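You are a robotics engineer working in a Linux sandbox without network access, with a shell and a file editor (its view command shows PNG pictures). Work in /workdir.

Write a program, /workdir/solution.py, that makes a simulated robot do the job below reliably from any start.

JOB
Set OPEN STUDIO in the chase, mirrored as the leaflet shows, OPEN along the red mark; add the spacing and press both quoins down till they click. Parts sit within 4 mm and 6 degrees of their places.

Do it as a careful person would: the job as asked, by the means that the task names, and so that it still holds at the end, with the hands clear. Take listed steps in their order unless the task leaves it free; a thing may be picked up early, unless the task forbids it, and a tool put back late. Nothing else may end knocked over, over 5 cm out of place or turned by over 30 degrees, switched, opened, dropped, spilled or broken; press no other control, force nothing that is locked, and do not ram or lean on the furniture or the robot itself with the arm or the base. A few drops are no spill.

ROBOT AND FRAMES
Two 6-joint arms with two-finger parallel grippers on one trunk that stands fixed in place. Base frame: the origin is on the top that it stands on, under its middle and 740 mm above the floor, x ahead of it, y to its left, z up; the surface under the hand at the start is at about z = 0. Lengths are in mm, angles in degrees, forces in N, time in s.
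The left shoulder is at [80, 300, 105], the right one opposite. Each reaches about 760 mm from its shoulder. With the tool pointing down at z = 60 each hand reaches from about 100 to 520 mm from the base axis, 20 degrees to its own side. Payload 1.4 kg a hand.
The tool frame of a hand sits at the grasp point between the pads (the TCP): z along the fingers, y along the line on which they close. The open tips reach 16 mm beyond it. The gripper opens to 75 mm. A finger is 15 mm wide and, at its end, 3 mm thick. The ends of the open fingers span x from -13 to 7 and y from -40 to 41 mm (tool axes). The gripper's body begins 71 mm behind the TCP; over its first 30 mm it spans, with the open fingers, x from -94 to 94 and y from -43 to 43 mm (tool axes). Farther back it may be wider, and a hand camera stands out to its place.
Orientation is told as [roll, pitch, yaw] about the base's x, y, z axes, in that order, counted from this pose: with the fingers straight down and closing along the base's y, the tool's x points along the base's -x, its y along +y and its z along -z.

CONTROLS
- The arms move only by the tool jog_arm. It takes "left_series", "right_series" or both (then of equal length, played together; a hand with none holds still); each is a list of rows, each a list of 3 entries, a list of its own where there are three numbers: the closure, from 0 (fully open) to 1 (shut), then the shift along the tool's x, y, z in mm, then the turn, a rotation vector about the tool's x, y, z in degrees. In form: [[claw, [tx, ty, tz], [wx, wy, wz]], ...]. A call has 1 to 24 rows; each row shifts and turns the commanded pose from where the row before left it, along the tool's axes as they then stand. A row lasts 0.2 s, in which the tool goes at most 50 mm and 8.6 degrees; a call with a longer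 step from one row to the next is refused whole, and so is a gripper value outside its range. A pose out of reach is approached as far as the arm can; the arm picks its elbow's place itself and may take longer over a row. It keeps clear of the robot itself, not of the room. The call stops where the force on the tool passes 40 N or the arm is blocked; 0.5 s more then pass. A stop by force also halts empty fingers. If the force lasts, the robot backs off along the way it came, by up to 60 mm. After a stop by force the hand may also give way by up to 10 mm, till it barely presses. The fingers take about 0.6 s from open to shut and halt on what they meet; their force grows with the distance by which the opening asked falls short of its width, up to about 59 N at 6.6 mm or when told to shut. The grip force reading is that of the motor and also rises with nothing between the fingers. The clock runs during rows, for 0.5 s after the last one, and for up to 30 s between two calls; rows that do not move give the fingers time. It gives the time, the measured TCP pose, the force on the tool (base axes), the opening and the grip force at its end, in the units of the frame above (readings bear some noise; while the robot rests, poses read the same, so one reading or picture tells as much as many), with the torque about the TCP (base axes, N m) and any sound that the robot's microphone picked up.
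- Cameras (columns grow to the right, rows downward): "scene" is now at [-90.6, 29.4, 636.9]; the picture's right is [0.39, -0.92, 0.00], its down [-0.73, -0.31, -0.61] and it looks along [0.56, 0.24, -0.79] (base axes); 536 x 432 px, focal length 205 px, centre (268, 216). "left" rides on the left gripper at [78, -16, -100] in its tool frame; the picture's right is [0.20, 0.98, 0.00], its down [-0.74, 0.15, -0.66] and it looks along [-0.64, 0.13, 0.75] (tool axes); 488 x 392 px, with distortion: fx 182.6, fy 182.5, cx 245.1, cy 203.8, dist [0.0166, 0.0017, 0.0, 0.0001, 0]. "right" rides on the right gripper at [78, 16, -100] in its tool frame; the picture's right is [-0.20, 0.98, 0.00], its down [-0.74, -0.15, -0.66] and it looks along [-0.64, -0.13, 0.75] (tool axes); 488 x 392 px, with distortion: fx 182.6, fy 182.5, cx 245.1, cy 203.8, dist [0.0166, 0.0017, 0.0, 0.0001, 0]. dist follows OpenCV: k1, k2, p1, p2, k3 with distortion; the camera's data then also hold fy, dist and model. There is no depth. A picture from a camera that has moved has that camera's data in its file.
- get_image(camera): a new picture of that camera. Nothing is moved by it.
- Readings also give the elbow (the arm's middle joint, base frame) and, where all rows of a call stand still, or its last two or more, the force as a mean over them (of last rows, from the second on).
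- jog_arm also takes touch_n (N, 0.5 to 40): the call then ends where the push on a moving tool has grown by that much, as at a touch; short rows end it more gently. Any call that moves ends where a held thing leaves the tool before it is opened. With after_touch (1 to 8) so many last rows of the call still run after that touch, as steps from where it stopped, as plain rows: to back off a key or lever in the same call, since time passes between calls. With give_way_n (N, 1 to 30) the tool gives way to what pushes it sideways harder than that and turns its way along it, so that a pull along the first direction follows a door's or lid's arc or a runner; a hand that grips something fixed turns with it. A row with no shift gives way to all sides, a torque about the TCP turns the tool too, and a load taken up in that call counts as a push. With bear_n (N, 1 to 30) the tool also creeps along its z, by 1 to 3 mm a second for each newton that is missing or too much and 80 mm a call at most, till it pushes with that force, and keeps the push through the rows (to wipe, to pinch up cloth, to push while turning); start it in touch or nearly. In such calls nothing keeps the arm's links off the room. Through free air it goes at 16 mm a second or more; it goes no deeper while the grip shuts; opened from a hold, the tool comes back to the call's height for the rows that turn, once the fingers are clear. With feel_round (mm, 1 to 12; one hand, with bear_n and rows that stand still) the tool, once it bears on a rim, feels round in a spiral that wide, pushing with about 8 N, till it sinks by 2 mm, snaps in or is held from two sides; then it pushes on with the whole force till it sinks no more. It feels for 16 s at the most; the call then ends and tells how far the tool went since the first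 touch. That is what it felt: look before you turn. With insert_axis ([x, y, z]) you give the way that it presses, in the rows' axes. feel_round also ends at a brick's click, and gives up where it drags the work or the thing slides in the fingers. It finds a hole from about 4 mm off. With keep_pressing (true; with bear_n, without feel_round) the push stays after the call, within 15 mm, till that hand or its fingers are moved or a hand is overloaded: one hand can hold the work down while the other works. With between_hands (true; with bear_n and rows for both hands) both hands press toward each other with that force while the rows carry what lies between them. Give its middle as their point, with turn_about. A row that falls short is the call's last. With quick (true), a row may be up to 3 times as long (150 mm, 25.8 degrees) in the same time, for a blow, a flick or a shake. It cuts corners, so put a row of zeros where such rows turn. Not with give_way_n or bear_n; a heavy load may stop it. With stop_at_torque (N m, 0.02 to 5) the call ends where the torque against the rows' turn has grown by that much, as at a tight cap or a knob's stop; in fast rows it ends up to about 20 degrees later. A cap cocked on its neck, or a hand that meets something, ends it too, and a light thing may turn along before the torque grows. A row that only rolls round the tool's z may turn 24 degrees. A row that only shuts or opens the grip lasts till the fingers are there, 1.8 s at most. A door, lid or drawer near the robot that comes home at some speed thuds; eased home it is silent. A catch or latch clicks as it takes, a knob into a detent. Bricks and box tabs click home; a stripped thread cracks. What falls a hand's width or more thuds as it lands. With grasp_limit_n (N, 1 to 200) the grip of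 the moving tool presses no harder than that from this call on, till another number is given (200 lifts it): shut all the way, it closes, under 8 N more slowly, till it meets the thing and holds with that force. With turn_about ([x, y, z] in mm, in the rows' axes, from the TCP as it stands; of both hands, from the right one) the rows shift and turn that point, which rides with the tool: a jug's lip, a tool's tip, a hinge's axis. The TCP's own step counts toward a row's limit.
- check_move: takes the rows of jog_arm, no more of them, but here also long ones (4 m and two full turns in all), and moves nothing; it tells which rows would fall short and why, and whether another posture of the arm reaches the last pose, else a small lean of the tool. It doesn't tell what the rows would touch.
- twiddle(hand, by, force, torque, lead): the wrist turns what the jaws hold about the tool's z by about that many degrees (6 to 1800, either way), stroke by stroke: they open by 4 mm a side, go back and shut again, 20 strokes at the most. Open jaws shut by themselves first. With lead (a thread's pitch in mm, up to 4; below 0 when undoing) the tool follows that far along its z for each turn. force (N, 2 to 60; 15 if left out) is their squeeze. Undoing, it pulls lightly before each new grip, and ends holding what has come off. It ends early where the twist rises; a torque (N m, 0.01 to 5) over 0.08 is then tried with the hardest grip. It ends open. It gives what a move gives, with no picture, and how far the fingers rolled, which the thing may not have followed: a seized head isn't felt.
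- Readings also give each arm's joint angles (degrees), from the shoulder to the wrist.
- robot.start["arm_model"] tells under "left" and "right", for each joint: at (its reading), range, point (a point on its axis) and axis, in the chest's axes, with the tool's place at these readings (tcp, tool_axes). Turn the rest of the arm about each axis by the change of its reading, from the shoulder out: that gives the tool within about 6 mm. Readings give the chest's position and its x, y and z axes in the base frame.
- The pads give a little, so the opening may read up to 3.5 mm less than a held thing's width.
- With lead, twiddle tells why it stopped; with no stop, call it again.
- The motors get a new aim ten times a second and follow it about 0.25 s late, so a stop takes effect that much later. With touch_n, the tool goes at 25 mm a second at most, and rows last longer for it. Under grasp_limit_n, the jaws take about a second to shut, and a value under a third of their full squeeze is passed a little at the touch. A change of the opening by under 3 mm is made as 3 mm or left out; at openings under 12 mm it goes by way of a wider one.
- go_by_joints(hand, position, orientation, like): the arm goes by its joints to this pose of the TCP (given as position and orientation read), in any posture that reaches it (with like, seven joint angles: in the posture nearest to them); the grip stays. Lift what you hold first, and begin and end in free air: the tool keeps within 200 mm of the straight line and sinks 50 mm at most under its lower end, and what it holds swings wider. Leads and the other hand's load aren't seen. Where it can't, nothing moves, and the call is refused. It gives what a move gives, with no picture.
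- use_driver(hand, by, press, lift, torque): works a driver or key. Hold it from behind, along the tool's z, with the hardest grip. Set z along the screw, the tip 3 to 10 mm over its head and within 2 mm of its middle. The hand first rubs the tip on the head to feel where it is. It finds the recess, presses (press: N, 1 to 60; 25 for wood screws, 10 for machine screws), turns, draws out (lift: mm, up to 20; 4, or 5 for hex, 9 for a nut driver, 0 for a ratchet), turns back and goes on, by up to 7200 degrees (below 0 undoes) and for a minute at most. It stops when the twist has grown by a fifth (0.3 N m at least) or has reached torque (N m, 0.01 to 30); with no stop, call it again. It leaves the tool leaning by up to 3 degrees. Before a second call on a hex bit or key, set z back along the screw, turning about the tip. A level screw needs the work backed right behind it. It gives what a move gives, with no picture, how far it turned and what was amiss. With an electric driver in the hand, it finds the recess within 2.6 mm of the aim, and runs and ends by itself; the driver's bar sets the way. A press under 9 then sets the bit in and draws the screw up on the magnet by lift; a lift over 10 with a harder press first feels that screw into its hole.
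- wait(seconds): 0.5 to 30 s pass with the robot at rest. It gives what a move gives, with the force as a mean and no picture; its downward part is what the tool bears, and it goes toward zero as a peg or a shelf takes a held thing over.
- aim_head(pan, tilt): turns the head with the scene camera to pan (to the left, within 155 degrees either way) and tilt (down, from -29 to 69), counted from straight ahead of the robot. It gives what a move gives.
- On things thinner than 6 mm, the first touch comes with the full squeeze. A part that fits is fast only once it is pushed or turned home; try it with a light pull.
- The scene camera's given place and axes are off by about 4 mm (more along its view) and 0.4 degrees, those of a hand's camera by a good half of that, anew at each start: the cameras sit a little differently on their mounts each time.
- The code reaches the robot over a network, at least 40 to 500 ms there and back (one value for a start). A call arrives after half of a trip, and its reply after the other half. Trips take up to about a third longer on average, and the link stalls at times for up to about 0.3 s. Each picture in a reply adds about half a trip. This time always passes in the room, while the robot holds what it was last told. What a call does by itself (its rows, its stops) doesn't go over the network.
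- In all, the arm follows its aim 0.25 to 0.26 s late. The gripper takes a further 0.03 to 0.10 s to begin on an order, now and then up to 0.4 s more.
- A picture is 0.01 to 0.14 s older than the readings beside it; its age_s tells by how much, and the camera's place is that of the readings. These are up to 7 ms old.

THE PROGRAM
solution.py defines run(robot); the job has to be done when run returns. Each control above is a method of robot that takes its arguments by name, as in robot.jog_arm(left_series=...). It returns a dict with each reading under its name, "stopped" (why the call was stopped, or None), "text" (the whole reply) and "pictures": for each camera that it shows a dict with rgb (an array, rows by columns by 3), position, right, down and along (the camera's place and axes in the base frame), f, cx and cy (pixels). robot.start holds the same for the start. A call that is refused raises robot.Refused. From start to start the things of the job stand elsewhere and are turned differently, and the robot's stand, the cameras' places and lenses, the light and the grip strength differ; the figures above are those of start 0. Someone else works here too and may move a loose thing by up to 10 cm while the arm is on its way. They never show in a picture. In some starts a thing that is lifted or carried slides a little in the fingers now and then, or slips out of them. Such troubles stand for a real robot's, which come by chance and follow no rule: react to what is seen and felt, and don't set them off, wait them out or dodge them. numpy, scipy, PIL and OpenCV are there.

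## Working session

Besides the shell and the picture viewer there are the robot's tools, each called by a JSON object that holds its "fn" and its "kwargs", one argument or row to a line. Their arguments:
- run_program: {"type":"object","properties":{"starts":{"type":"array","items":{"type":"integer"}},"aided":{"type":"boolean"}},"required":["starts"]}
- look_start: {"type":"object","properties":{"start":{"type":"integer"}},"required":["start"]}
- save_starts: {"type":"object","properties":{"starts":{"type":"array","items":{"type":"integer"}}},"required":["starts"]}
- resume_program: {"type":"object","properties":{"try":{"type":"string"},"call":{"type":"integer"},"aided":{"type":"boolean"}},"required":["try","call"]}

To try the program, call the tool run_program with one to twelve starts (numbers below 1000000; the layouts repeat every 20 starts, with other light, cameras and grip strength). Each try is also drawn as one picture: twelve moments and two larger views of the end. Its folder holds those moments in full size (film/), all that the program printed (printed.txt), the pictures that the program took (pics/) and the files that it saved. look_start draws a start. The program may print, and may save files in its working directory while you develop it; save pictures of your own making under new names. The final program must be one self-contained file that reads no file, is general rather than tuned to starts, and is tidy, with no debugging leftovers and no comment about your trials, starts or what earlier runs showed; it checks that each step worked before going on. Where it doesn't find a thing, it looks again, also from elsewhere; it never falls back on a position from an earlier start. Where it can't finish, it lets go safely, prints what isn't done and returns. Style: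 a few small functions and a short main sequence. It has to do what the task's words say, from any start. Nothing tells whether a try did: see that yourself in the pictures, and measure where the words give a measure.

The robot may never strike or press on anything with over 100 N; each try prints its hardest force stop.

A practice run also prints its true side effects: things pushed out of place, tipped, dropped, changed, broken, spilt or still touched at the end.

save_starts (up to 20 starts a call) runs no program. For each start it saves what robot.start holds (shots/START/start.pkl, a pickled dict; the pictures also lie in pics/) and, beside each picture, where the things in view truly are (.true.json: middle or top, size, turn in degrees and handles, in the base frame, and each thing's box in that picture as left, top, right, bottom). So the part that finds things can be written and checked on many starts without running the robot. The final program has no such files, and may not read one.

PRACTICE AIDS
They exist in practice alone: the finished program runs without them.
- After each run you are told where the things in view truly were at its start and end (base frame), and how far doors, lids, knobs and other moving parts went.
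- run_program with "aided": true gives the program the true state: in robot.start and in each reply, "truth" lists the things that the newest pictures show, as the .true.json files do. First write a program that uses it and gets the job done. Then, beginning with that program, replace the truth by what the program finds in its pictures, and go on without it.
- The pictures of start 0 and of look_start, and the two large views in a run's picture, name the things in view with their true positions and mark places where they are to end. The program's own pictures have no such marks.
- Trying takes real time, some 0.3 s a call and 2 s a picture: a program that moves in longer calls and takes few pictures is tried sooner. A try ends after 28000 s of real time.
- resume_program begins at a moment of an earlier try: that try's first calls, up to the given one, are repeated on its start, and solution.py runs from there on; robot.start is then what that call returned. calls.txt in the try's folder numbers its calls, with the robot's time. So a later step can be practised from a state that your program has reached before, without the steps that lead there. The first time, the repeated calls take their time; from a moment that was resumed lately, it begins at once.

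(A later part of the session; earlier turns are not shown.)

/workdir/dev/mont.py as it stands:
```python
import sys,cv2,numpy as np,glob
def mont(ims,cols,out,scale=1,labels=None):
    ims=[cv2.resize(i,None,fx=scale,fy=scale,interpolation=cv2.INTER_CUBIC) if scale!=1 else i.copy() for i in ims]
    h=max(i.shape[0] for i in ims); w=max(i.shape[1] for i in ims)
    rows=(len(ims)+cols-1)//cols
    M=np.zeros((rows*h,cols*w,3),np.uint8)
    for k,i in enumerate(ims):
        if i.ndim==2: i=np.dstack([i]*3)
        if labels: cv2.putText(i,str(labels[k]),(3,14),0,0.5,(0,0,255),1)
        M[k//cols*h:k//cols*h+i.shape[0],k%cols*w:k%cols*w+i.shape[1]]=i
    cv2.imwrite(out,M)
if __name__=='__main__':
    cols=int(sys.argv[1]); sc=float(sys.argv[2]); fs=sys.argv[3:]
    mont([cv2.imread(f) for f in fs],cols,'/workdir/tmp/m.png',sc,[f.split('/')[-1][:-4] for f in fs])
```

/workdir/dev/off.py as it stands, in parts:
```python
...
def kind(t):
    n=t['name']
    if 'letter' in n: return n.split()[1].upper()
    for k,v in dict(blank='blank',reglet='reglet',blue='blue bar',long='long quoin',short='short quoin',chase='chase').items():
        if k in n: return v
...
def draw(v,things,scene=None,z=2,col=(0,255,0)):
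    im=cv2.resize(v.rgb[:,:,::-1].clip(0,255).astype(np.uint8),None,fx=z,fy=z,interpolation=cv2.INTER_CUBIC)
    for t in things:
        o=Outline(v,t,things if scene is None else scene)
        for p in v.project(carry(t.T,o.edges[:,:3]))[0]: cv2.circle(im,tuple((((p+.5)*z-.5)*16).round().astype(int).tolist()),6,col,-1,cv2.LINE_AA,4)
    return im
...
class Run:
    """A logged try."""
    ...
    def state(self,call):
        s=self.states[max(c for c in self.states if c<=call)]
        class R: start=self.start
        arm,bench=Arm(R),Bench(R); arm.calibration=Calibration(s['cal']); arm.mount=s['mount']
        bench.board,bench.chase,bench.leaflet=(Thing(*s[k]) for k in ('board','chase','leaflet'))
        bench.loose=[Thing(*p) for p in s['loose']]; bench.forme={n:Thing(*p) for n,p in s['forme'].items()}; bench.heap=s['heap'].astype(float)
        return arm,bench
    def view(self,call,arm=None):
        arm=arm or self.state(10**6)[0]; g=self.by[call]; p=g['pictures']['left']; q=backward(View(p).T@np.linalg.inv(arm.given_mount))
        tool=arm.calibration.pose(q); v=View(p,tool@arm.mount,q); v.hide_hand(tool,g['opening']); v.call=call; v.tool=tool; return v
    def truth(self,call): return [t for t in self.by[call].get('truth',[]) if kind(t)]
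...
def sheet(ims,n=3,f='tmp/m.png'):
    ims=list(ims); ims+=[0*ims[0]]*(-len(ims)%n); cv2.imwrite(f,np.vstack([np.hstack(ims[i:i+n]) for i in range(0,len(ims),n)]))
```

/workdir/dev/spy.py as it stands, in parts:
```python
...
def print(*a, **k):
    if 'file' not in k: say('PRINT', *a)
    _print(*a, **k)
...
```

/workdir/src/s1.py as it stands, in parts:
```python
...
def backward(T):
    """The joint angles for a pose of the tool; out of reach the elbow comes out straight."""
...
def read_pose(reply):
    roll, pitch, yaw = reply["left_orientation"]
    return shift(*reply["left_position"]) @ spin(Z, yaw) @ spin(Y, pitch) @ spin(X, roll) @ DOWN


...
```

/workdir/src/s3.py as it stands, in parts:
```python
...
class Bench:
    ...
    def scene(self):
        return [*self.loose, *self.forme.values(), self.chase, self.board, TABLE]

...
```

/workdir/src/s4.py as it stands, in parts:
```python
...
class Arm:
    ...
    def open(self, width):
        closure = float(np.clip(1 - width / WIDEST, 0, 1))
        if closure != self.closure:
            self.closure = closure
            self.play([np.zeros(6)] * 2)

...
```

View /workdir/runs/019_start9/film.png

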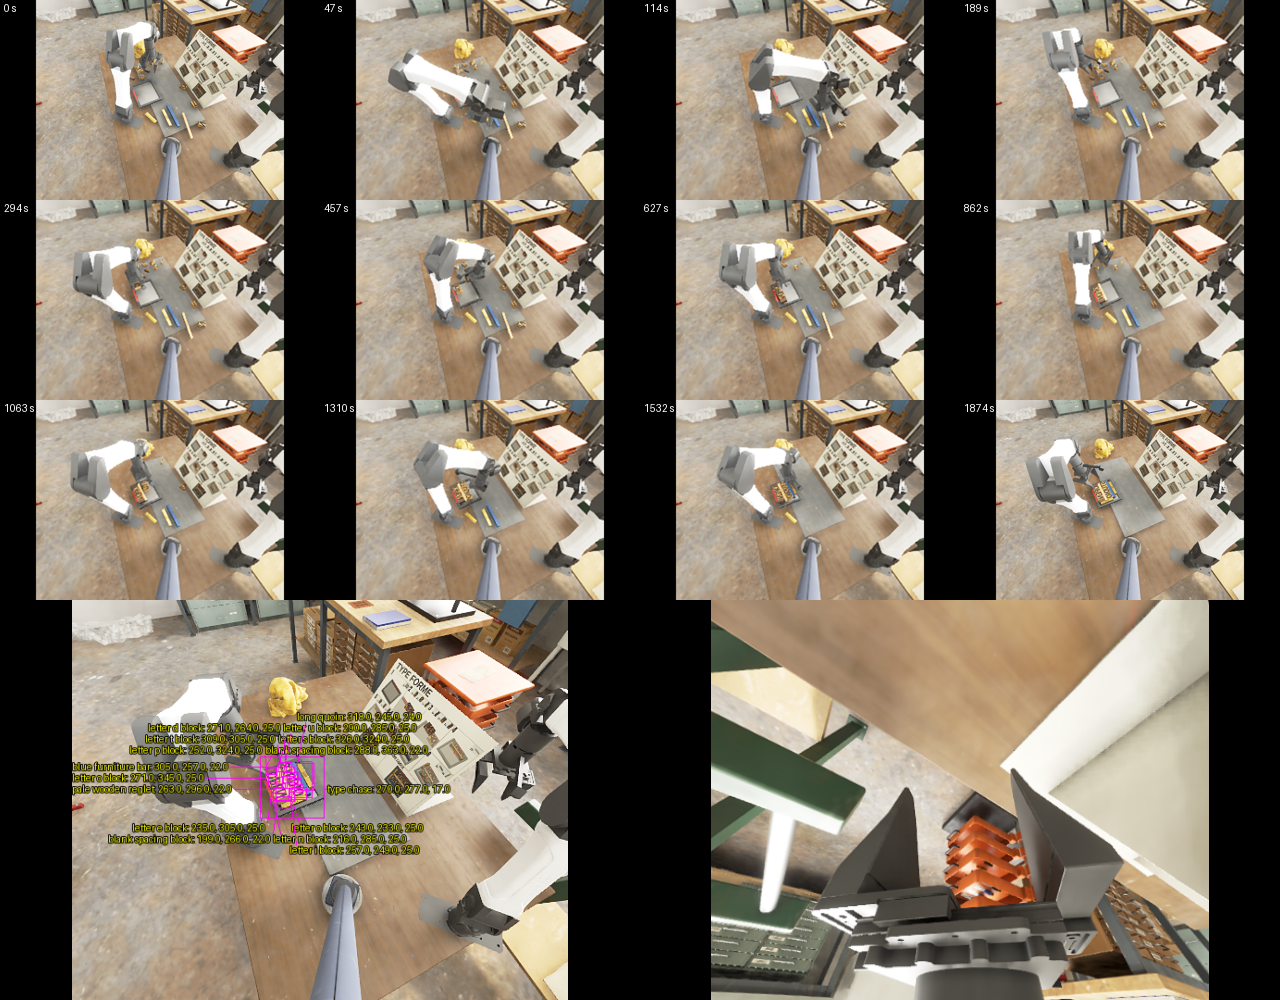

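```bash
cd /workdir; cat > tmp/t.py <<'E'
exec(open('/workdir/dev/off.py').read())
R=Run('019_start9')
for n,k,r in R.calls:
    if 1734<=n<=1748 or 1786<n<1792 or n>=2004: print(n,len(k['left_series']),np.array(r['left_position']),np.array(r['left_joint angles']),backward(read_pose(r)),np.array(r['left_wrist_force']))
E
python tmp/t.py | cut -c1-200; sed -n '1734,1742p;2012,2020p' runs/019_start9/calls.txt | cut -c1-150
```

```text
1735 2 [313.1 248.5  91.5] [ 10.2  -5.3   0.  116.2  60.4 100.5  55.7] [-10.3  -5.3 116.2  60.4 -10.5 -55.7] [ 0.3  0.5 -0.4]
1737 24 [188.8 204.8 105. ] [ 21.5 -21.3   0.  126.5  76.3  62.2 -69.4] [-21.6 -21.3 126.5  76.3  27.8  69.4] [2.8 0.5 1.5]
1738 7 [128.8 193.5  73. ] [ 23.4 -35.9   0.  143.1  75.7  51.  -90.3] [-23.5 -35.9 143.1  75.6  38.9  90.2] [1.2 0.9 0.4]
1740 4 [127.8 193.2  38.7] [ 23.2 -34.    0.  150.4  67.4  50.6 -91.6] [-23.2 -34.  150.4  67.4  39.4  91.7] [-0.7 -0.6  1.8]
1741 10 [125.6 183.2  26.9] [ 28.  -34.    0.  153.1  60.7  50.4 -85.5] [-28.  -34.  153.2  60.6  39.6  85.5] [0.4 0.1 0.1]
1742 2 [127.6 181.6  26.8] [ 28.2 -34.2   0.  153.2  60.   50.4 -85.4] [-28.3 -34.1 153.2  59.9  39.6  85.2] [0.9 0.3 0.2]
1743 10 [128.9 195.8  41.3] [ 21.4 -33.3   0.  149.6  69.2  50.5 -94.1] [-21.5 -33.3 149.6  69.2  39.4  94.1] [-0.9 -0.5 -1.2]
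1744 3 [130.1 196.1  42.1] [ 21.  -33.4   0.  149.4  69.4  50.5 -94.6] [-21.  -33.3 149.5  69.4  39.5  94.5] [-1.1 -0.9  0.4]
1746 18 [535.6 297.9 110.2] [  10.    30.8    0.    74.    61.6  103.5 -101.1] [-10.   30.8  73.9  61.7 -13.5 101.1] [-2.6  0.8  0. ]
1747 2 [537.2 298.  110.5] [  10.1   30.8    0.    74.1   61.1  103.7 -100.9] [-10.   30.8  74.   61.1 -13.6 101. ] [ 0.4 -0.2  0.6]
1787 16 [145.  194.1  69.3] [ 19.5 -10.5   0.  134.   77.6  79.7  73.9] [-19.5 -10.5 134.   77.6  10.3 -73.9] [ 0.8 -0.4  0.5]
1790 22 [129.3 192.8  64.2] [ 35.5 -13.2   0.  133.9  74.9  87.4  64.3] [-35.4 -13.2 133.9  74.9   2.6 -64.2] [ 0.5  1.3 -0.2]
2004 2 [207.5 264.6  80.8] [-13.9 -14.1   0.  131.5  73.5  78.5  57.9] [ 13.8 -14.1 131.5  73.5  11.5 -57.9] [-0.2  0.2  0.4]
2006 11 [191.3 245.8  80.9] [  6.9 -21.4   0.  132.4  71.6  89.1  53.5] [ -6.9 -21.3 132.4  71.6   0.9 -53.5] [0.5 0.6 0.2]
2007 4 [191.7 248.1  62. ] [  6.6 -21.2   0.  136.5  66.8  89.6  53.3] [ -6.5 -21.2 136.5  66.8   0.4 -53.3] [-0.2 -0.5  0.8]
2008 2 [191.8 248.   60.4] [  6.6 -21.1   0.  136.8  66.4  89.6  53.3] [ -6.6 -21.1 136.8  66.4   0.4 -53.3] [ 0.4 -0.3  0.5]
2009 3 [190.5 248.   51.4] [  6.9 -20.7   0.  138.6  64.3  89.7  53.4] [ -6.8 -20.7 138.6  64.3   0.3 -53.4] [0.4 0.8 1. ]
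2010 24 [187.3 249.   44. ] [  6.5 -20.1   0.  140.1  63.   89.5  52.7] [ -6.4 -20.2 140.2  62.9   0.5 -52.6] [ 0.5  5.4 31.9]
2011 10 [192.5 247.6  62.7] [  6.9 -21.    0.  136.1  67.   89.8  53.5] [ -7.  -20.9 136.1  66.9   0.2 -53.6] [ 0.2 -0.5 -1.5]
2012 3 [190.4 247.6  90.4] [  7.  -22.5   0.  130.7  73.9  89.8  53.7] [ -7.1 -22.6 130.7  73.8   0.2 -53.7] [-0.2  0.4 -1.2]
2014 13 [258.9 314.7  78.5] [-25.3  -3.2   0.  122.8  70.8  78.3  61.7] [ 25.3  -3.2 122.8  70.8  11.7 -61.8] [0.6 0.5 0.3]
2015 2 [259.4 314.3  78.3] [-25.2  -3.2   0.  122.7  70.8  78.3  62.2] [ 25.2  -3.2 122.8  70.7  11.7 -62.2] [-0.1  0.7 -0.5]
2036 10 [259.7 319.8 101.5] [-26.5  -3.6   0.  117.9  76.5  78.3  61. ] [ 26.5  -3.6 117.9  76.5  11.7 -61.1] [ 0.4 -0.5 -0.5]
2037 3 [258.  320.3 125. ] [-26.8 -11.7   0.  117.9  76.5  78.4  60.7] [ 26.7 -11.8 117.9  76.5  11.6 -60.8] [-0.3 -0.1 -1.2]
2039 3 [259.  315.6  79.8] [-25.6  -3.8   0.  122.8  70.8  78.2  61.4] [ 25.6  -3.8 122.9  70.7  11.8 -61.4] [-0.5 -0.7  0.2]
2060 10 [259.1 319.9 101.8] [-26.7  -4.    0.  118.1  76.4  78.2  60.5] [ 26.6  -4.  118.1  76.3  11.8 -60.5] [-0.2 -1.2 -1. ]
2061 3 [257.4 321.7 125. ] [-27.2 -11.8   0.  118.   76.5  78.4  60.2] [ 27.2 -11.8 118.   76.5  11.6 -60.2] [ 0.2 -0.3 -0.7]
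1734 1539.1 s check_move
1735 1540.3 s jog_arm
1736 1540.4 s check_move
1737 1545.8 s jog_arm
1738 1547.8 s jog_arm
1739 1547.9 s get_image
1740 1549.5 s jog_arm
1741 1551.4 s jog_arm
1742 1552.6 s jog_arm
2012 1854.6 s jog_arm
2013 1854.8 s check_move
2014 1858.0 s jog_arm
2015 1859.4 s jog_arm
2016 1859.5 s get_image
2017 1860.4 s check_move
2018 1860.5 s check_move
2019 1860.7 s check_move
2020 1860.7 s check_move
```

```bash
cd /workdir; cat > tmp/t.py <<'E'
exec(open('/workdir/dev/off.py').read())
R=Run('019_start9'); last=None
for g in R.pics:
    for t in g.get('truth',[]):
        if kind(t)=='chase' and (t['centre'],t['tilt'])!=last: last=(t['centre'],t['tilt']); print(g['call'],t['centre'],t['yaw'],t['tilt'],end=' | ')
ims=[]
for c in (1009,1059,1075,1591):
    cs=[k for k in R.by if k<=c][-1]; arm,b=R.state(cs); v=R.view(cs,arm); ims.append(draw(v,[b.chase],b.scene(),z=1.3)); print(cs)
sheet(ims,2)
E
python tmp/t.py | cut -c1-900; sed -n '/c9[0-9][0-9] /,/c1115/p' runs/019_start9/log.txt | cut -c1-200
```

```text
2 [272.0, 274.0, 17.0] 47.0 0 | 277 [271.0, 274.0, 17.0] 47.0 0 | 381 [271.0, 275.0, 17.0] 47.0 0 | 980 [271.0, 276.0, 17.0] 47.0 6 | 1173 [270.0, 277.0, 17.0] 48.0 6 | 1401 [269.0, 277.0, 17.0] 48.0 6 | 1473 [269.0, 278.0, 17.0] 48.0 6 | 1708 [269.0, 278.0, 17.0] 48.0 0 | 1739 [270.0, 278.0, 17.0] 48.0 0 | 2016 [270.0, 277.0, 17.0] 48.0 0 | 1009
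1059
1075
1591
[710 c903 r666]   stop 4 after 50.0 slid [-1.8  2.6  0.6] s0.81
[722 c943 r681]   pick reglet [149.9 -44.6  18.6] y34 t0 s0.00 cost 3.1 spare 12 lean 10 pad [0. 0. 5.]
[735 c953 r687]    move calls 6 [ 0.6 -0.3  0.4 -0.   0.  -0. ]
[740 c956 r691]   held 11.8/13 seen [-2.2 -0.6  0.1] s0.94
[749 c963 r702]   stop 1 after 0.0 slid [-8.9  1.6  0.6] s0.47
[762 c974 r719]    move calls 8 [-0.6 -0.4  1.   0.  -0.3 -0.1]
[769 c980 r730]     chase [ 2.1 -1.4 -0.  -0.  -0.   0.1] [272.5 277.9   9.4] y47.6 t0.2
[769 c980 r730]   offset [ -3.4 -13.1  -1.6] s0.53
[769 c980 r730]   push 6 1 [ -3.4 -13.1  -1.6]
[780 c992 r737]    move calls 8 [ 0.3  0.   0.4 -0.   0.1  0.2]
[788 c996 r744]   push 6 0 [-3.4 -0.  -1.6]
[806 c1009 r757]     chase [-0.9  1.9  1.7 -3.  -0.1 -0.3] [270.5 278.4  11.1] y47.3 t2.8
[806 c1009 r757]   push 6 0 [-1.7  0.9 -0.2]
[824 c1023 r770]   push 6 0 [-1.8  1.3 -0.5]
[837 c1034 r777]    move calls 7 [ 0.  -0.2  0.7  0.1  0.3  0.1]
[848 c1043 r786]   closed [-1.7  1.5 -0.7]
[848 c1043 r786] SET 7 S refusals 0
[848 c1044 r786]   pick S [514.8 407.7  20.6] y-21 t0 s0.83 cost 1.8 spare 12 lean 20 pad [0. 0. 5.]
[863 c1054 r796]   held 41.0/42 seen [ 0.8  1.1 -0. ] s0.80
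[868 c1059 r803]     chase [-3.7 -1.2 -0.1  0.  -0.   0.7] [268.6 275.1  11.1] y48.1 t2.8
[868 c1060 r803]   stop 0 after 0.0 slid [ 1.3  0.2 -0.3] s0.67
[874 c1065 r809]    move calls 5 [ 0.4  0.9  0.5 -0.2  0.1  0. ]
[886 c1075 r820] PRINT Setback: the chase is not where it was
[929 c1112 r850] stock views [1082, 1085, 1088, 1091, 1094, 1097, 1100, 1103, 1106, 1109, 1112]
[929 c1112 r850]     chase [ 2.4  1.5 -0.7 -2.9  0.9 -0.7] [269.2 277.9  10.4] y47.4 t5.8
[933 c1115 r855] stock missing {}
```

View /workdir/tmp/m.png

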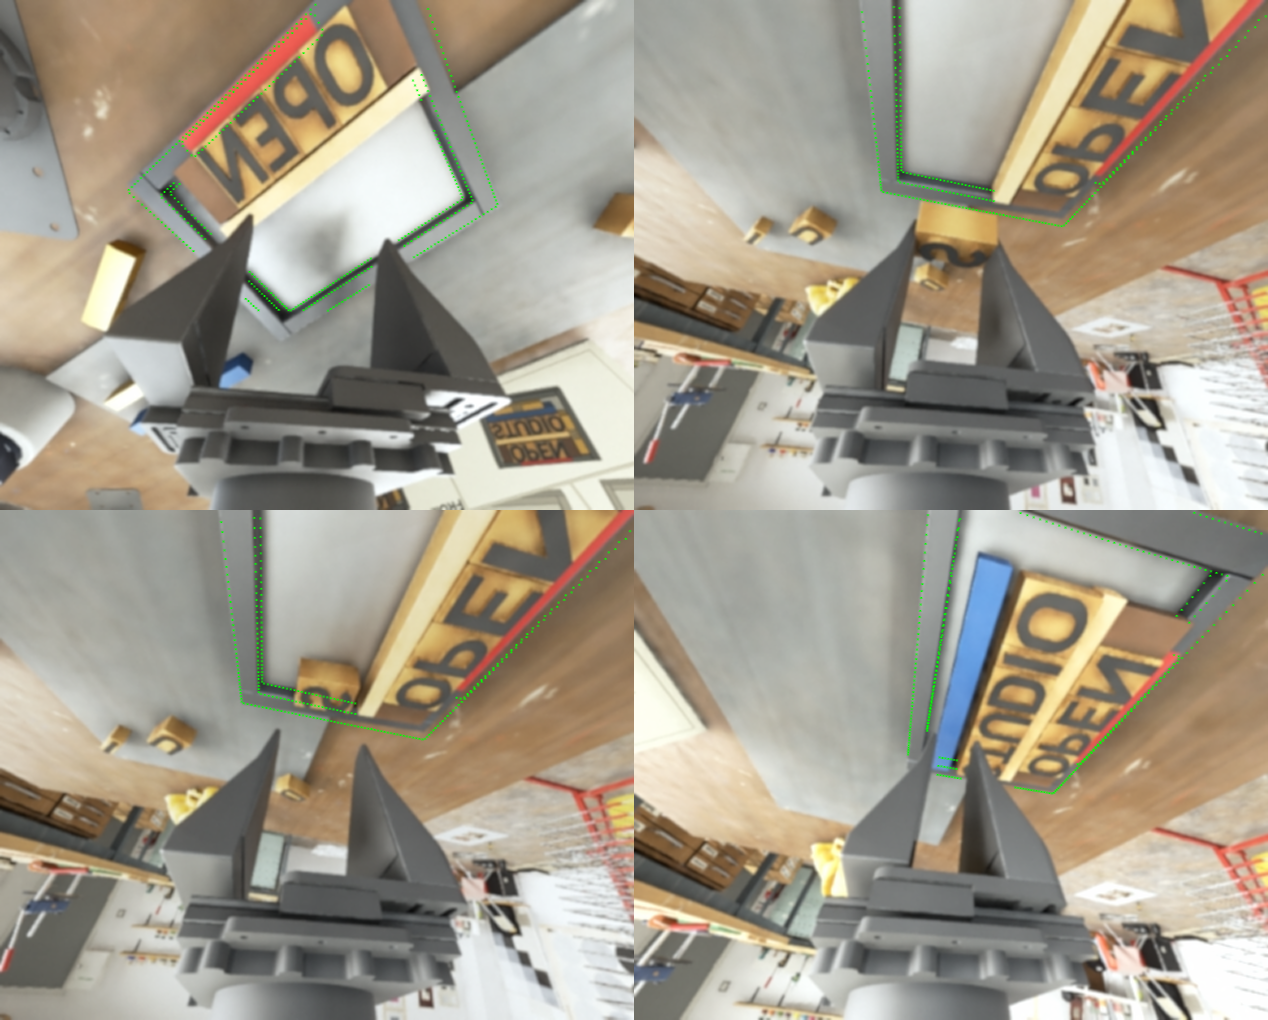

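```bash
cd /workdir; cut -c1-260 runs/019_start0/log.txt | grep -v "move calls" | sed -n '2,200p' | awk '/SET 1 O/{s=1} /SET 2 P/{s=0} !s' | head -75
```

```text
[90 c57 r179] candidates O 0.89; O 0.87; S 0.87; U 0.87; T 0.87; D 0.85; E 0.82; I 0.82; reglet 0.93; blank 0.89; E 0.85; blue bar 0.85; blank 0.81; long quoin 0.72
[133 c63 r207]   study reglet [205.9  15.5  18.1] y45 t0 s0.93 -> reglet [206.2  15.4  18.2] y45 t0 s0.94
[152 c73 r222]   study blank [325.5 397.5   9. ] y88 t0 s0.89 -> blank [325.7 397.8   9. ] y87 t0 s0.82
[170 c84 r237]   study E [627.9 392.5  11.6] y43 t180 s0.85 -> N [627.1 392.2  15.5] y45 t90 s0.72
[186 c90 r250]   study blue bar [176.   45.7  18. ] y45 t0 s0.85 -> blue bar [177.   44.5  22.2] y45 t2 s0.82
[207 c99 r265]   study blank [335.6 474.1   5.5] y-134 t93 s0.81 -> blank [334.3 476.1   9. ] y39 t0 s0.80
[224 c110 r279]   study long quoin [145.4  75.7  19.5] y45 t0 s0.72 -> long quoin [147.6  75.3  22.7] y45 t4 s0.84
[224 c110 r279] stock missing {'P': 1, 'short quoin': 1}
[224 c110 r281] feet [-0.   0.7  0.5  5.   0.2  0.2 20.1 -1.2 -8.3 -0.1 -1.1 -0.  -0.2  0.1 -5.7 -0.  -0.1 -0. ] chase [293.1 207.6   9.5] y-134 t0 s0.72
[224 c110 r281] SET 0 blank refusals 0
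[224 c112 r286]   pick blank [334.3 476.1   9. ] y39 t0 s0.80 cost 0.2 spare 12 lean 0 pad [0. 0. 0.]
[250 c121 r298]   held 18.5/20 seen [ 2.  -1.3 -0. ] s0.84
[256 c126 r304]   pick blank [325.7 397.8   9. ] y87 t0 s0.82 cost 0.2 spare 12 lean 0 pad [0. 0. 0.]
[279 c138 r316]   held 18.5/20 seen [-1.1 -0.3 -0. ] s0.75
[285 c143 r322]   pick blank [325.9 396.7   9. ] y87 t0 s0.75 cost 0.7 spare 12 lean 0 pad [0. 0. 0.]
[309 c156 r335]   held 40.9/42 seen [ 0.9  0.2 -0. ] s0.84
[319 c168 r350]   stop 1 after 0.0 slid [-2.8 -2.5 10.7] s0.62
[341 c182 r372]   offset [ 0.  -6.8  0.6] s0.90
[390 c215 r418] SET 2 P refusals 0
[390 c215 r418] PRINT Setback: the P is missing
[451 c254 r458] stock views [222, 225, 228, 231, 236, 239, 242, 245, 248, 251, 254]
[459 c257 r468] candidates short quoin 0.86; P 0.60
[474 c264 r480]   study short quoin [105.5  78.4  16.9] y45 t90 s0.86 -> short quoin [104.7  77.9  17.1] y45 t90 s0.85
[488 c271 r491]   study P [273.3  -5.2  20.6] y85 t0 s0.60 -> P [273.6  -4.9  20.5] y84 t0 s0.57
[488 c271 r491] stock missing {}
[488 c271 r491] SET 2 P refusals 0
[488 c272 r493]   pick P [273.6  -4.9  20.5] y84 t0 s0.57 cost 0.9 spare 12 lean 0 pad [ 0.   0.  -1.2]
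[508 c281 r505]   held 41.2/42 seen [-0.9  0.8 -0. ] s0.60
[519 c290 r519]   stop 0 after 0.0 slid [ 2.7  0.  -0.3] s0.27
[538 c302 r542]   offset [-0.9 -7.9  1. ] s0.47
[538 c302 r542] SET 3 E refusals 0
[538 c303 r543]   pick E [387.2 359.   20.4] y-135 t0 s0.82 cost 0.6 spare 12 lean 0 pad [ 0.   0.  -1.2]
[557 c314 r555]   held 41.2/42 seen [-0.   0.5 -0. ] s0.79
[563 c320 r564]   stop 0 after 0.0 slid [ 1.2  0.  -0.2] s0.62
[586 c335 r593]   offset [-4.1 -7.9 -1. ] s0.81
[586 c335 r593]   push 3 0 [-4.1 -7.9 -1. ]
[612 c350 r610]   closed [-0.4 -7.2  0.2] [-2.3 -8.2 -0.7] [-0.9 -7.9  1. ] [-3.5 -8.1 -0.1]
[612 c350 r610] SET 4 N refusals 0
[612 c351 r616]   pick N [623.9 393.3  15.5] y22 t90 s0.81 cost 16.5 spare 12 lean 30 pad [ 0.   0.  -1.2]
[649 c369 r639]   held 40.9/42 seen [ 0.  -3.6  2. ] s0.65
[702 c389 r697] PRINT Setback: no room for the hand
[760 c426 r735] stock views [396, 399, 402, 405, 408, 411, 414, 417, 420, 423, 426]
[760 c426 r736]     chase [-2.3  0.6 -0.  -0.  -0.   0.2] [294.5 208.4   9.6] y-133.4 t0.3
[767 c429 r742]     chase [ 2.5 -0.7 -0.   0.   0.  -0.2] [292.3 207.1   9.5] y-133.7 t0.3
[767 c429 r743] candidates N 0.80
[780 c436 r755]   study N [630.  399.1   8.2] y40 t169 s0.80 -> N [625.8 395.8  15.5] y66 t90 s0.63
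[780 c436 r755] stock missing {}
[780 c436 r755] SET 4 N refusals 0
[780 c437 r762]   pick N [625.8 395.8  15.5] y66 t90 s0.63 cost 16.4 spare 12 lean 30 pad [ 0.   0.  -1.2]
[814 c452 r779]   held 40.9/42 seen [ 0.  -3.8 -1.2] s0.70
[825 c459 r793]   stop 63 after 13.7 slid [ 2.4  4.9 -2.7] s0.60
[845 c472 r817]   pick N [256.  414.   15.5] y120 t90 s0.00 cost 9.1 spare 12 lean 40 pad [0. 0. 5.]
[867 c484 r827]   held 40.9/42 seen [-0.  -3.7  6.7] s0.79
[887 c497 r849]     chase [ 5.9  1.1 -0.1  0.  -0.  -0.6] [289.  202.    9.5] y-134.3 t0.3
[887 c498 r850]   stop 1 after 0.0 slid [-1.7 -0.  -0. ] s0.13
[904 c508 r868]     NOT THERE N [338.8 200.3  25.7] y46 t0 s0.00 seen N [336.  197.   25.6] y44 t0 s0.40 exp 114
[911 c513 r873]     chase [-4.6 -1.7  0.1 -0.   0.   0.6] [292.2 207.8   9.4] y-133.5 t0.3
[911 c513 r873]     NOT THERE N [340.7 205.3  25.7] y47 t0 s0.00 seen N [340.9 205.1  25.7] y45 t0 s0.39 exp 160
[916 c516 r877]   offset [-0.4 -7.8 -1.1] s0.51
[916 c516 r877] SET 5 blank refusals 0
[916 c517 r878]   pick blank [336.2 476.7   9. ] y37 t0 s0.91 cost 0.7 spare 12 lean 0 pad [0. 0. 0.]
[937 c528 r890]   held 40.9/42 seen [-0.6 -0.9 -0. ] s0.72
[945 c536 r900]     chase [ 0.3  2.5  0.  -0.  -0.  -0.2] [293.7 206.4   9.5] y-133.6 t0.3
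[945 c537 r900]   stop 1 after 0.0 slid [-0.9  0.   0.1] s0.57
[969 c553 r925]   offset [ 0.4 -6.6 -0.7] s0.65
[969 c553 r925]   push 0 1 [-1.2 -6.9 -0.1]
[995 c567 r940]   push 1 1 [-0.5 -7.7 -0.6]
[1015 c577 r953]   push 2 1 [-0.6 -7.7 -0.3]
[1033 c589 r966]   push 3 1 [-3.9 -7.9 -0.3]
[1047 c598 r977]   push 4 1 [-0.4 -7.8 -1.1]
[1061 c607 r986]   push 5 1 [ 0.4 -6.6 -0.7]
[1079 c620 r999]     NOT THERE N [346.3 199.3  25.8] y45 t0 s0.51 seen N [346.8 199.1  25.8] y43 t0 s0.35 exp 160
[1089 c625 r1005]     NOT THERE N [348.1 199.2  25.8] y45 t0 s0.51 seen N [347.8 198.5  25.8] y46 t0 s0.34 exp 175
[1094 c628 r1009]     NOT THERE N [348.2 200.   25.8] y46 t0 s0.51 seen N [347.4 199.2  25.8] y47 t0 s0.43 exp 175
[1094 c628 r1009] PRINT Setback: the N is not where it was put
```

```bash
cd /workdir; cut -c1-260 runs/019_start2/log.txt | grep -v "move calls" | grep -v "held\|stop\|offset\|stock views" | sed -n '2,200p' | head -60; echo; grep -B6 -A8 "no room\|fell short" runs/019_start19/log.txt | cut -c1-220 | grep -v "move calls\|stock views" | head -70
```

```text
[121 c66 r177]   study reglet [ 154.5 -122.     0.3] y148 t93 s0.92 -> reglet [ 155.3 -114.7    6.5] y148 t90 s0.81
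[134 c72 r188]   study blue bar [180.2  42.3  18. ] y45 t0 s0.87 -> blue bar [183.4  45.1  18.3] y45 t0 s0.88
[152 c83 r202]   study blank [452.  433.4  17.9] y34 t0 s0.81 -> blank [452.2 433.6  18.1] y34 t0 s0.79
[165 c91 r212]   study short quoin [139.6 166.8  12.2] y64 t91 s0.79 -> short quoin [137.6 163.4  14.9] y64 t90 s0.80
[179 c97 r223]   study long quoin [177.7  96.8  17. ] y55 t90 s0.79 -> long quoin [180.   96.7  17.2] y55 t90 s0.81
[179 c97 r225]   study blank [705.3 321.    9. ] y12 t0 s0.70 -> blank [704.2 321.2  10. ] y-65 t90 s0.62
[195 c104 r237]   study blank [330.9 439.6   9. ] y102 t0 s0.58 -> D [331.3 438.8   6.4] y85 t93 s0.55
[209 c111 r287]   study D [648.1 569.6  14. ] y-15 t90 s0.51 -> None
[209 c111 r287] stock missing {}
[209 c111 r290] feet [-0.2  0.8 -0.  -2.9  0.1 -2.7 -9.4  0.4 -0.6 -0.2 -0.9 -0.  -0.3  0.6 -3.8 -0.2 -0.5 -0. ] chase [334.3 202.4   9.7] y-135 t0 s0.75
[209 c111 r290] SET 0 blank refusals 0
[209 c112 r297]   pick blank [452.2 433.6  18.1] y34 t0 s0.79 cost 0.8 spare 12 lean 20 pad [0. 0. 5.]
[247 c130 r323]   pick blank [453.  435.1  18.1] y34 t0 s0.76 cost 1.2 spare 12 lean 10 pad [0. 0. 5.]
[295 c165 r364] SET 1 O refusals 0
[295 c167 r365]   pick O [482.4 347.8  20.4] y50 t0 s0.88 cost 1.2 spare 12 lean 10 pad [ 0.   0.  -1.2]
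[336 c197 r402] SET 2 P refusals 0
[336 c198 r408]   pick P [601.4 367.3  20.5] y41 t0 s0.76 cost 7.2 spare 12 lean 30 pad [0. 0. 5.]
[381 c228 r448]   pick P [228.  414.   11.5] y-40 t0 s0.00 cost 0.6 spare 12 lean 0 pad [ 0.   0.  -1.2]
[423 c255 r484] SET 3 E refusals 0
[423 c256 r485]   pick E [391.4 387.3  20.6] y-47 t0 s0.75 cost 2.3 spare 12 lean 0 pad [-8.   0.  -1.2]
[464 c285 r522] SET 4 N refusals 0
[464 c286 r523]   pick N [208.4 -68.7  20.5] y-135 t0 s0.85 cost 1.1 spare 12 lean 10 pad [ 0.   0.  -1.2]
[521 c327 r578] SET 5 blank refusals 0
[521 c327 r582] PRINT Setback: the blank can't be taken
[581 c367 r643] candidates blank 0.56; blank 0.53; blank 0.60
[581 c367 r643]   study blank [  62.6 -278.5    9. ] y89 t0 s0.56 -> blank [  62.7 -278.5    9. ] y89 t0 s0.56
[613 c375 r662]   study blank [429.1 451.5   9.6] y-43 t118 s0.53 -> blank [429.6 452.7   1.5] y-44 t150 s0.53
[624 c384 r670]   study blank [714.1 333.5   9. ] y106 t0 s0.60 -> None
[624 c384 r670] stock missing {}
[624 c384 r670] SET 5 blank refusals 0
[624 c384 r674] PRINT Setback: the blank can't be taken
[692 c428 r736] candidates blank 0.56; blank 0.53; blank 0.51
[692 c466 r755]   study blank [25.9 53.3 17.2] y65 t21 s0.56 -> blank [25.1 53.3 17.2] y63 t20 s0.56
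[732 c473 r764]   study blank [ 95.  112.5  16.1] y121 t17 s0.53 -> None
[750 c487 r777]   study blank [653.5 356.1  13.9] y45 t17 s0.51 -> None
[750 c487 r777] stock missing {}
[750 c487 r777] SET 5 blank refusals 38
[750 c488 r785] PRINT Setback: the blank can't be taken
[813 c529 r843] candidates blank 0.68; blank 0.62; blank 0.58; blank 0.57; blank 0.50
[850 c541 r865]   study blank [ 148.3 -140.     9. ] y58 t0 s0.68 -> None
[868 c552 r878]   study blank [468.  491.2  11.6] y135 t22 s0.62 -> None
[887 c562 r892]   study blank [ 96.8 115.4  15.6] y150 t23 s0.58 -> None
[904 c570 r904]   study blank [368.5 389.6  13. ] y144 t24 s0.57 -> None
[918 c582 r914]   study blank [59.7 78.6 15.3] y148 t23 s0.50 -> None
[918 c582 r914] stock missing {'blank': 1}
[918 c582 r914] SET 5 blank refusals 39
[918 c582 r914] PRINT Setback: the blank is missing
[967 c617 r946]     NOT THERE S [443.  306.6  21.1] y45 t0 s0.88 seen S [442.5 307.1  21.1] y45 t0 s0.02 exp 455
[972 c620 r949]     NOT THERE S [443.  306.6  21.1] y45 t0 s0.88 seen S [443.  306.6  21.1] y45 t0 s0.01 exp 127
[976 c623 r952]     NOT THERE S [443.  306.6  21.1] y45 t0 s0.88 seen S [443.  306.6  21.1] y45 t0 s0.01 exp 170
[979 c626 r955]     NOT THERE S [443.  306.6  21.1] y45 t0 s0.88 seen S [443.1 306.6  21.1] y45 t0 s0.02 exp 143
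[986 c631 r980] candidates S 0.71; blank 0.50; blank 0.50; blank 0.60; blank 0.56
[1019 c639 r1000]   study S [566.6 457.4  15.6] y56 t171 s0.71 -> S [567.1 457.6  17.3] y24 t87 s0.69
[1033 c647 r1009]   study blank [496.6 243.3  18. ] y45 t0 s0.50 -> None
[1045 c655 r1018]   study blank [655.  357.3   9. ] y44 t0 s0.50 -> None
[1052 c662 r1024]   study blank [713.6 334.8   9. ] y105 t0 s0.60 -> None
[1052 c662 r1024]   study blank [  63.3 -278.3    9. ] y90 t0 s0.56 -> blank [  63.4 -278.3    9. ] y90 t0 s0.56
[1052 c662 r1024] stock missing {}
[1052 c662 r1024] SET 5 blank refusals 39
[1052 c662 r1028] PRINT Setback: the blank can't be taken

[843 c936 r808]   stop 0 after 0.0 slid [-0.9 -0.   0.2] s0.50
[856 c947 r823]   offset [-2.3 -9.8 -0.9] s0.72
[856 c947 r823] SET 11 I refusals 20
[856 c979 r827]   pick I [531.7 310.   20.5] y-96 t0 s0.87 cost 4.2 spare 17 lean 14 pad [2.5 0.  5. ]
[876 c992 r839]   held 41.4/42 seen [-1.3  0.4 -0. ] s0.86
[909 c1014 r874] PRINT Setback: no room for the hand
[916 c1017 r878]    ! None {'left hand out of reach, approached as far as the arm can': 'row 2 (row 2: joint 4 at its end (1 is at the shoulder); short by 3.0 mm and 0.0 degrees)'}
[960 c1055 r913]     chase [ 1.5 -1.5 -0.1 -0.   0.  -0.5] [264.9 276.3   9. ] y-44.2 t4.8
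[960 c1055 r914] candidates I 0.70
[960 c1055 r916]   study I [142.3 142.1   7.7] y-126 t88 s0.70 -> None
[960 c1055 r916] stock missing {'I': 1}
[960 c1055 r916] SET 11 I refusals 33
[960 c1055 r916] PRINT Setback: the I is missing
--
[1340 c1474 r1223]   offset [-3.5  0.7  0.2] s0.60
[1340 c1474 r1223] PRESS 14
[1340 c1474 r1223]   push 14 0 [-3.5  0.7  0.2]
[1379 c1499 r1253]   push 14 0 [-3.6  1.2 -0.1]
[1406 c1518 r1270]    ! None {'left hand out of reach, approached as far as the arm can': "row 1 (row 1: the arm would meet the robot's body; short by 0.0 mm and 0.0 degrees)"}
[1406 c1518 r1270] PRINT Setback: the arm fell short
[1452 c1558 r1304] stock missing {}
[1452 c1558 r1304] PRESS 14
[1452 c1558 r1304]   push 14 0 [-4.   1.2  0.1]
[1491 c1585 r1334]     chase [-1.9  0.9  0.2  0.  -0.   0.5] [263.8 279.9   8.9] y-43.6 t4.8
[1491 c1585 r1334]   push 14 0 [-2.9  0.8 -0.1]
[1519 c1604 r1351]    ! None {'left hand out of reach, approached as far as the arm can': "row 2 (row 2: the arm would meet the robot's body; short by 0.0 mm and 0.0 degrees)"}
[1519 c1604 r1351] PRINT Setback: the arm fell short
[1571 c1650 r1386] stock missing {}
[1571 c1650 r1386] PRESS 14
[1571 c1650 r1386]   push 14 0 [-3.8  1.1  0.3]
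[1598 c1667 r1406]    ! None {'heard': 'snap'}
[1601 c1669 r1409] SET 15 short quoin refusals 74
[1601 c1703 r1420]   pick short quoin [161.6 153.4  18. ] y28 t92 s0.81 cost 24.0 spare 17 lean 31 pad [0. 4. 0.]
[1624 c1713 r1428]   held 20.4/21 seen [ 0.3 -0.  -1.4] s0.77
[1626 c1718 r1432]    ! None {'left hand out of reach, approached as far as the arm can': "row 3 (row 3: the arm would meet the robot's body; short by 3.0 mm and 3.0 degrees)"}
[1626 c1718 r1432] PRINT Setback: the arm fell short
[1629 c1720 r1433]    ! None {'left hand out of reach, approached as far as the arm can': "row 3 (row 3: the arm would meet the robot's body; short by 5.0 mm and 0.0 degrees)"}
[1652 c1740 r1449]     chase [-1.3  1.7  0.1  0.1 -0.   0.8] [265.1 279.1   8.9] y-43.5 t4.8
[1655 c1743 r1456] candidates short quoin 0.56; short quoin 0.50
[1672 c1752 r1467]   study short quoin [146.7 150.5  11.7] y29 t94 s0.56 -> short quoin [145.5 151.5  12.7] y28 t27 s0.63
[1687 c1763 r1478]   study short quoin [619.5 503.6   8. ] y57 t90 s0.50 -> None
[1687 c1763 r1478] stock missing {}
[1687 c1763 r1478] SET 15 short quoin refusals 77
```

```bash
cd /workdir; sed -n '2p' runs/019_start2/log.txt | cut -c1-300; tail -8 runs/019_start2/log.txt | cut -c1-250; tail -22 runs/019_start19/log.txt | cut -c1-250; grep -A12 "SET 11 I refusals 20" runs/019_start19/log.txt | cut -c1-200 | head -5
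```

```text
[76 c58 r147] candidates O 0.88; O 0.88; S 0.86; N 0.85; T 0.85; I 0.82; U 0.81; P 0.76; E 0.75; reglet 0.92; blue bar 0.87; blank 0.81; short quoin 0.79; long quoin 0.79; blank 0.70; blank 0.58; reglet 0.54; D 0.51
[1052 c662 r1024]   study blank [  63.3 -278.3    9. ] y90 t0 s0.56 -> blank [  63.4 -278.3    9. ] y90 t0 s0.56
[1052 c662 r1024] stock missing {}
[1052 c662 r1024] SET 5 blank refusals 39
[1052 c662 r1028] PRINT Setback: the blank can't be taken
[1070 c686 r1042] PRINT Setback: no clear way
[1082 c710 r1050] PRINT Setback: no clear way
[1092 c712 r1052] PRINT Not done: the blank is not in its place; the O is not in its place; the P is not in its place; the E is not in its place; the N is not in its place; the blank is not in its place; the reglet is not in its place; the S is not i
[1092 c712 r1052] END
[1601 c1669 r1409] SET 15 short quoin refusals 74
[1601 c1703 r1420]   pick short quoin [161.6 153.4  18. ] y28 t92 s0.81 cost 24.0 spare 17 lean 31 pad [0. 4. 0.]
[1624 c1713 r1428]   held 20.4/21 seen [ 0.3 -0.  -1.4] s0.77
[1626 c1718 r1432]    ! None {'left hand out of reach, approached as far as the arm can': "row 3 (row 3: the arm would meet the robot's body; short by 3.0 mm and 3.0 degrees)"}
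[1626 c1718 r1432] PRINT Setback: the arm fell short
[1629 c1720 r1433]    ! None {'left hand out of reach, approached as far as the arm can': "row 3 (row 3: the arm would meet the robot's body; short by 5.0 mm and 0.0 degrees)"}
[1652 c1740 r1449] stock views [1725, 1728, 1731, 1734, 1737, 1740]
[1652 c1740 r1449]     chase [-1.3  1.7  0.1  0.1 -0.   0.8] [265.1 279.1   8.9] y-43.5 t4.8
[1655 c1743 r1456] candidates short quoin 0.56; short quoin 0.50
[1672 c1752 r1467]   study short quoin [146.7 150.5  11.7] y29 t94 s0.56 -> short quoin [145.5 151.5  12.7] y28 t27 s0.63
[1687 c1763 r1478]   study short quoin [619.5 503.6   8. ] y57 t90 s0.50 -> None
[1687 c1763 r1478] stock missing {}
[1687 c1763 r1478] SET 15 short quoin refusals 77
[1687 c1795 r1489]   pick short quoin [145.5 151.5  12.7] y28 t27 s0.63 cost 9.0 spare 17 lean 16 pad [15.   0.   8.1]
[1711 c1808 r1500]   held 15.3/16 seen [-0.  -0.8 -0.6] s0.70
[1716 c1816 r1507]   stop 0 after 0.0 slid [ 1.3  0.3 -0.1] s0.67
[1728 c1826 r1518]   offset [ 0.2  0.2 -0.4] s0.73
[1728 c1826 r1518] PRESS 15
[1740 c1834 r1529]    ! None {'heard': 'snap'}
[1752 c1842 r1537] FINAL [-1.9  0.1  0.1] [-1.8  0.1 -0.4] [-2.   0.   0.2] [-2.   0.5 -0.2] [-1.6  0.5 -0.4] [-2.   0.4 -0.6] [-1.2  1.2 -0.4] [-1.8  0.8 -0.1] [-1.6  0.5  0.1] [-1.7  0.8 -0.1] [-1.9  0.9 -0.5] [-1.3  0.7 -0.2] [-1.6  0.9 -0.1] [-0.
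[1752 c1842 r1537] PRINT The forme is set and locked.
[1752 c1842 r1537] END
[856 c947 r823] SET 11 I refusals 20
[856 c979 r827]   pick I [531.7 310.   20.5] y-96 t0 s0.87 cost 4.2 spare 17 lean 14 pad [2.5 0.  5. ]
[871 c989 r835]    move calls 5 [ 0.8  0.2  0.2  0.1 -0.   0.2]
[876 c992 r839]   held 41.4/42 seen [-1.3  0.4 -0. ] s0.86
[909 c1014 r874] PRINT Setback: no room for the hand
```

```bash
cd /workdir; cat > tmp/t.py <<'E'
exec(open('/workdir/dev/off.py').read())
R=Run('019_start19'); ims=[]
cs=[c for c in R.by if 985<c<1020]; print(cs)
for c in cs:
    arm,b=R.state(c); v=R.view(c,arm); ims.append(draw(v,[],z=1))
    print(c,v.tool[:3,3],[(t['centre'],t['yaw'],t['tilt']) for t in R.truth(c) if kind(t)=='I'])
for n,k,r in R.calls:
    if 992<=n<=1020: print(n,len(k['left_series']),np.array(r['left_position']),backward(read_pose(r)),r['left_gripper_width'])
sheet(ims,2)
E
python tmp/t.py | cut -c1-200
```

```text
[999]
999 [213.3 303.7  96. ] [([214.0, 302.0, 82.0], 137.0, 6)]
992 2 [527.1 309.6  39.6] [  3.   33.5  80.8  51.   -9.5 -78.3] 41.4
993 4 [524.6 309.2  60.7] [  3.   33.3  76.1  57.1  -9.5 -78.3] 41.4
997 24 [213.1 306.5  99.2] [  0.  -33.4 133.3  66.5   8.3  44.6] 41.4
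998 1 [213.1 306.7  99.2] [  0.1 -33.4 133.3  66.5   8.4  44.7] 41.4
1002 24 [513.  300.3 103.5] [  1.7  42.4  50.2  83.   -9.9 -75. ] 41.4
1003 7 [527.3 303.8  95.3] [  1.7  45.5  46.6  83.5 -11.2 -81. ] 41.4
1004 12 [528.2 309.4  60.3] [  2.4  45.   55.5  75.6 -11.2 -81.1] 41.4
1005 2 [527.8 311.   61.3] [  2.5  45.   55.3  75.9 -11.6 -81. ] 41.4
1006 2 [527.1 311.3  63.2] [  2.5  44.   56.7  75.  -11.6 -81.1] 41.4
1007 4 [528.4 311.4  41.8] [  2.5  44.   61.5  69.8 -11.5 -80.5] 41.4
1008 2 [527.7 311.6  40.2] [  2.6  44.4  61.3  70.1 -11.5 -80.4] 41.4
1009 2 [527.2 312.3  37.1] [  2.8  44.4  61.8  69.6 -11.2 -80.6] 41.1
1010 2 [527.2 311.5  38.7] [  2.7  44.3  61.7  69.7 -11.2 -80.6] 41.1
1011 3 [527.7 312.9  36.8] [  2.8  44.4  61.9  69.4 -11.3 -80.6] 41.1
1012 2 [526.7 313.1  32.4] [  2.8  44.4  62.9  68.6 -11.5 -80.7] 46.2
1013 10 [527.9 308.4  57.7] [  2.2  44.   57.8  73.7 -11.5 -81.4] 46.2
1014 12 [527.2 307.2  94.6] [  2.   45.6  46.7  83.5 -11.5 -81.5] 46.2
1015 2 [526.7 307.1  94.4] [  2.   45.5  46.8  83.6 -11.5 -81.5] 54.3
1016 24 [543.1 303.9 110.1] [  1.6  46.8  41.2  84.1 -11.5 -81.9] 54.3
1017 10 [543.1 303.8 110.1] [  1.6  46.8  41.2  84.1 -11.5 -81.9] 54.3
1018 13 [537.6 302.5 172.7] [  1.4  39.1  41.1  84.3 -11.7 -82.2] 54.3
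1020 19 [517.5 359.7 111.6] [ 18.1  37.   62.8  71.   15.8 -73.3] 54.3
```

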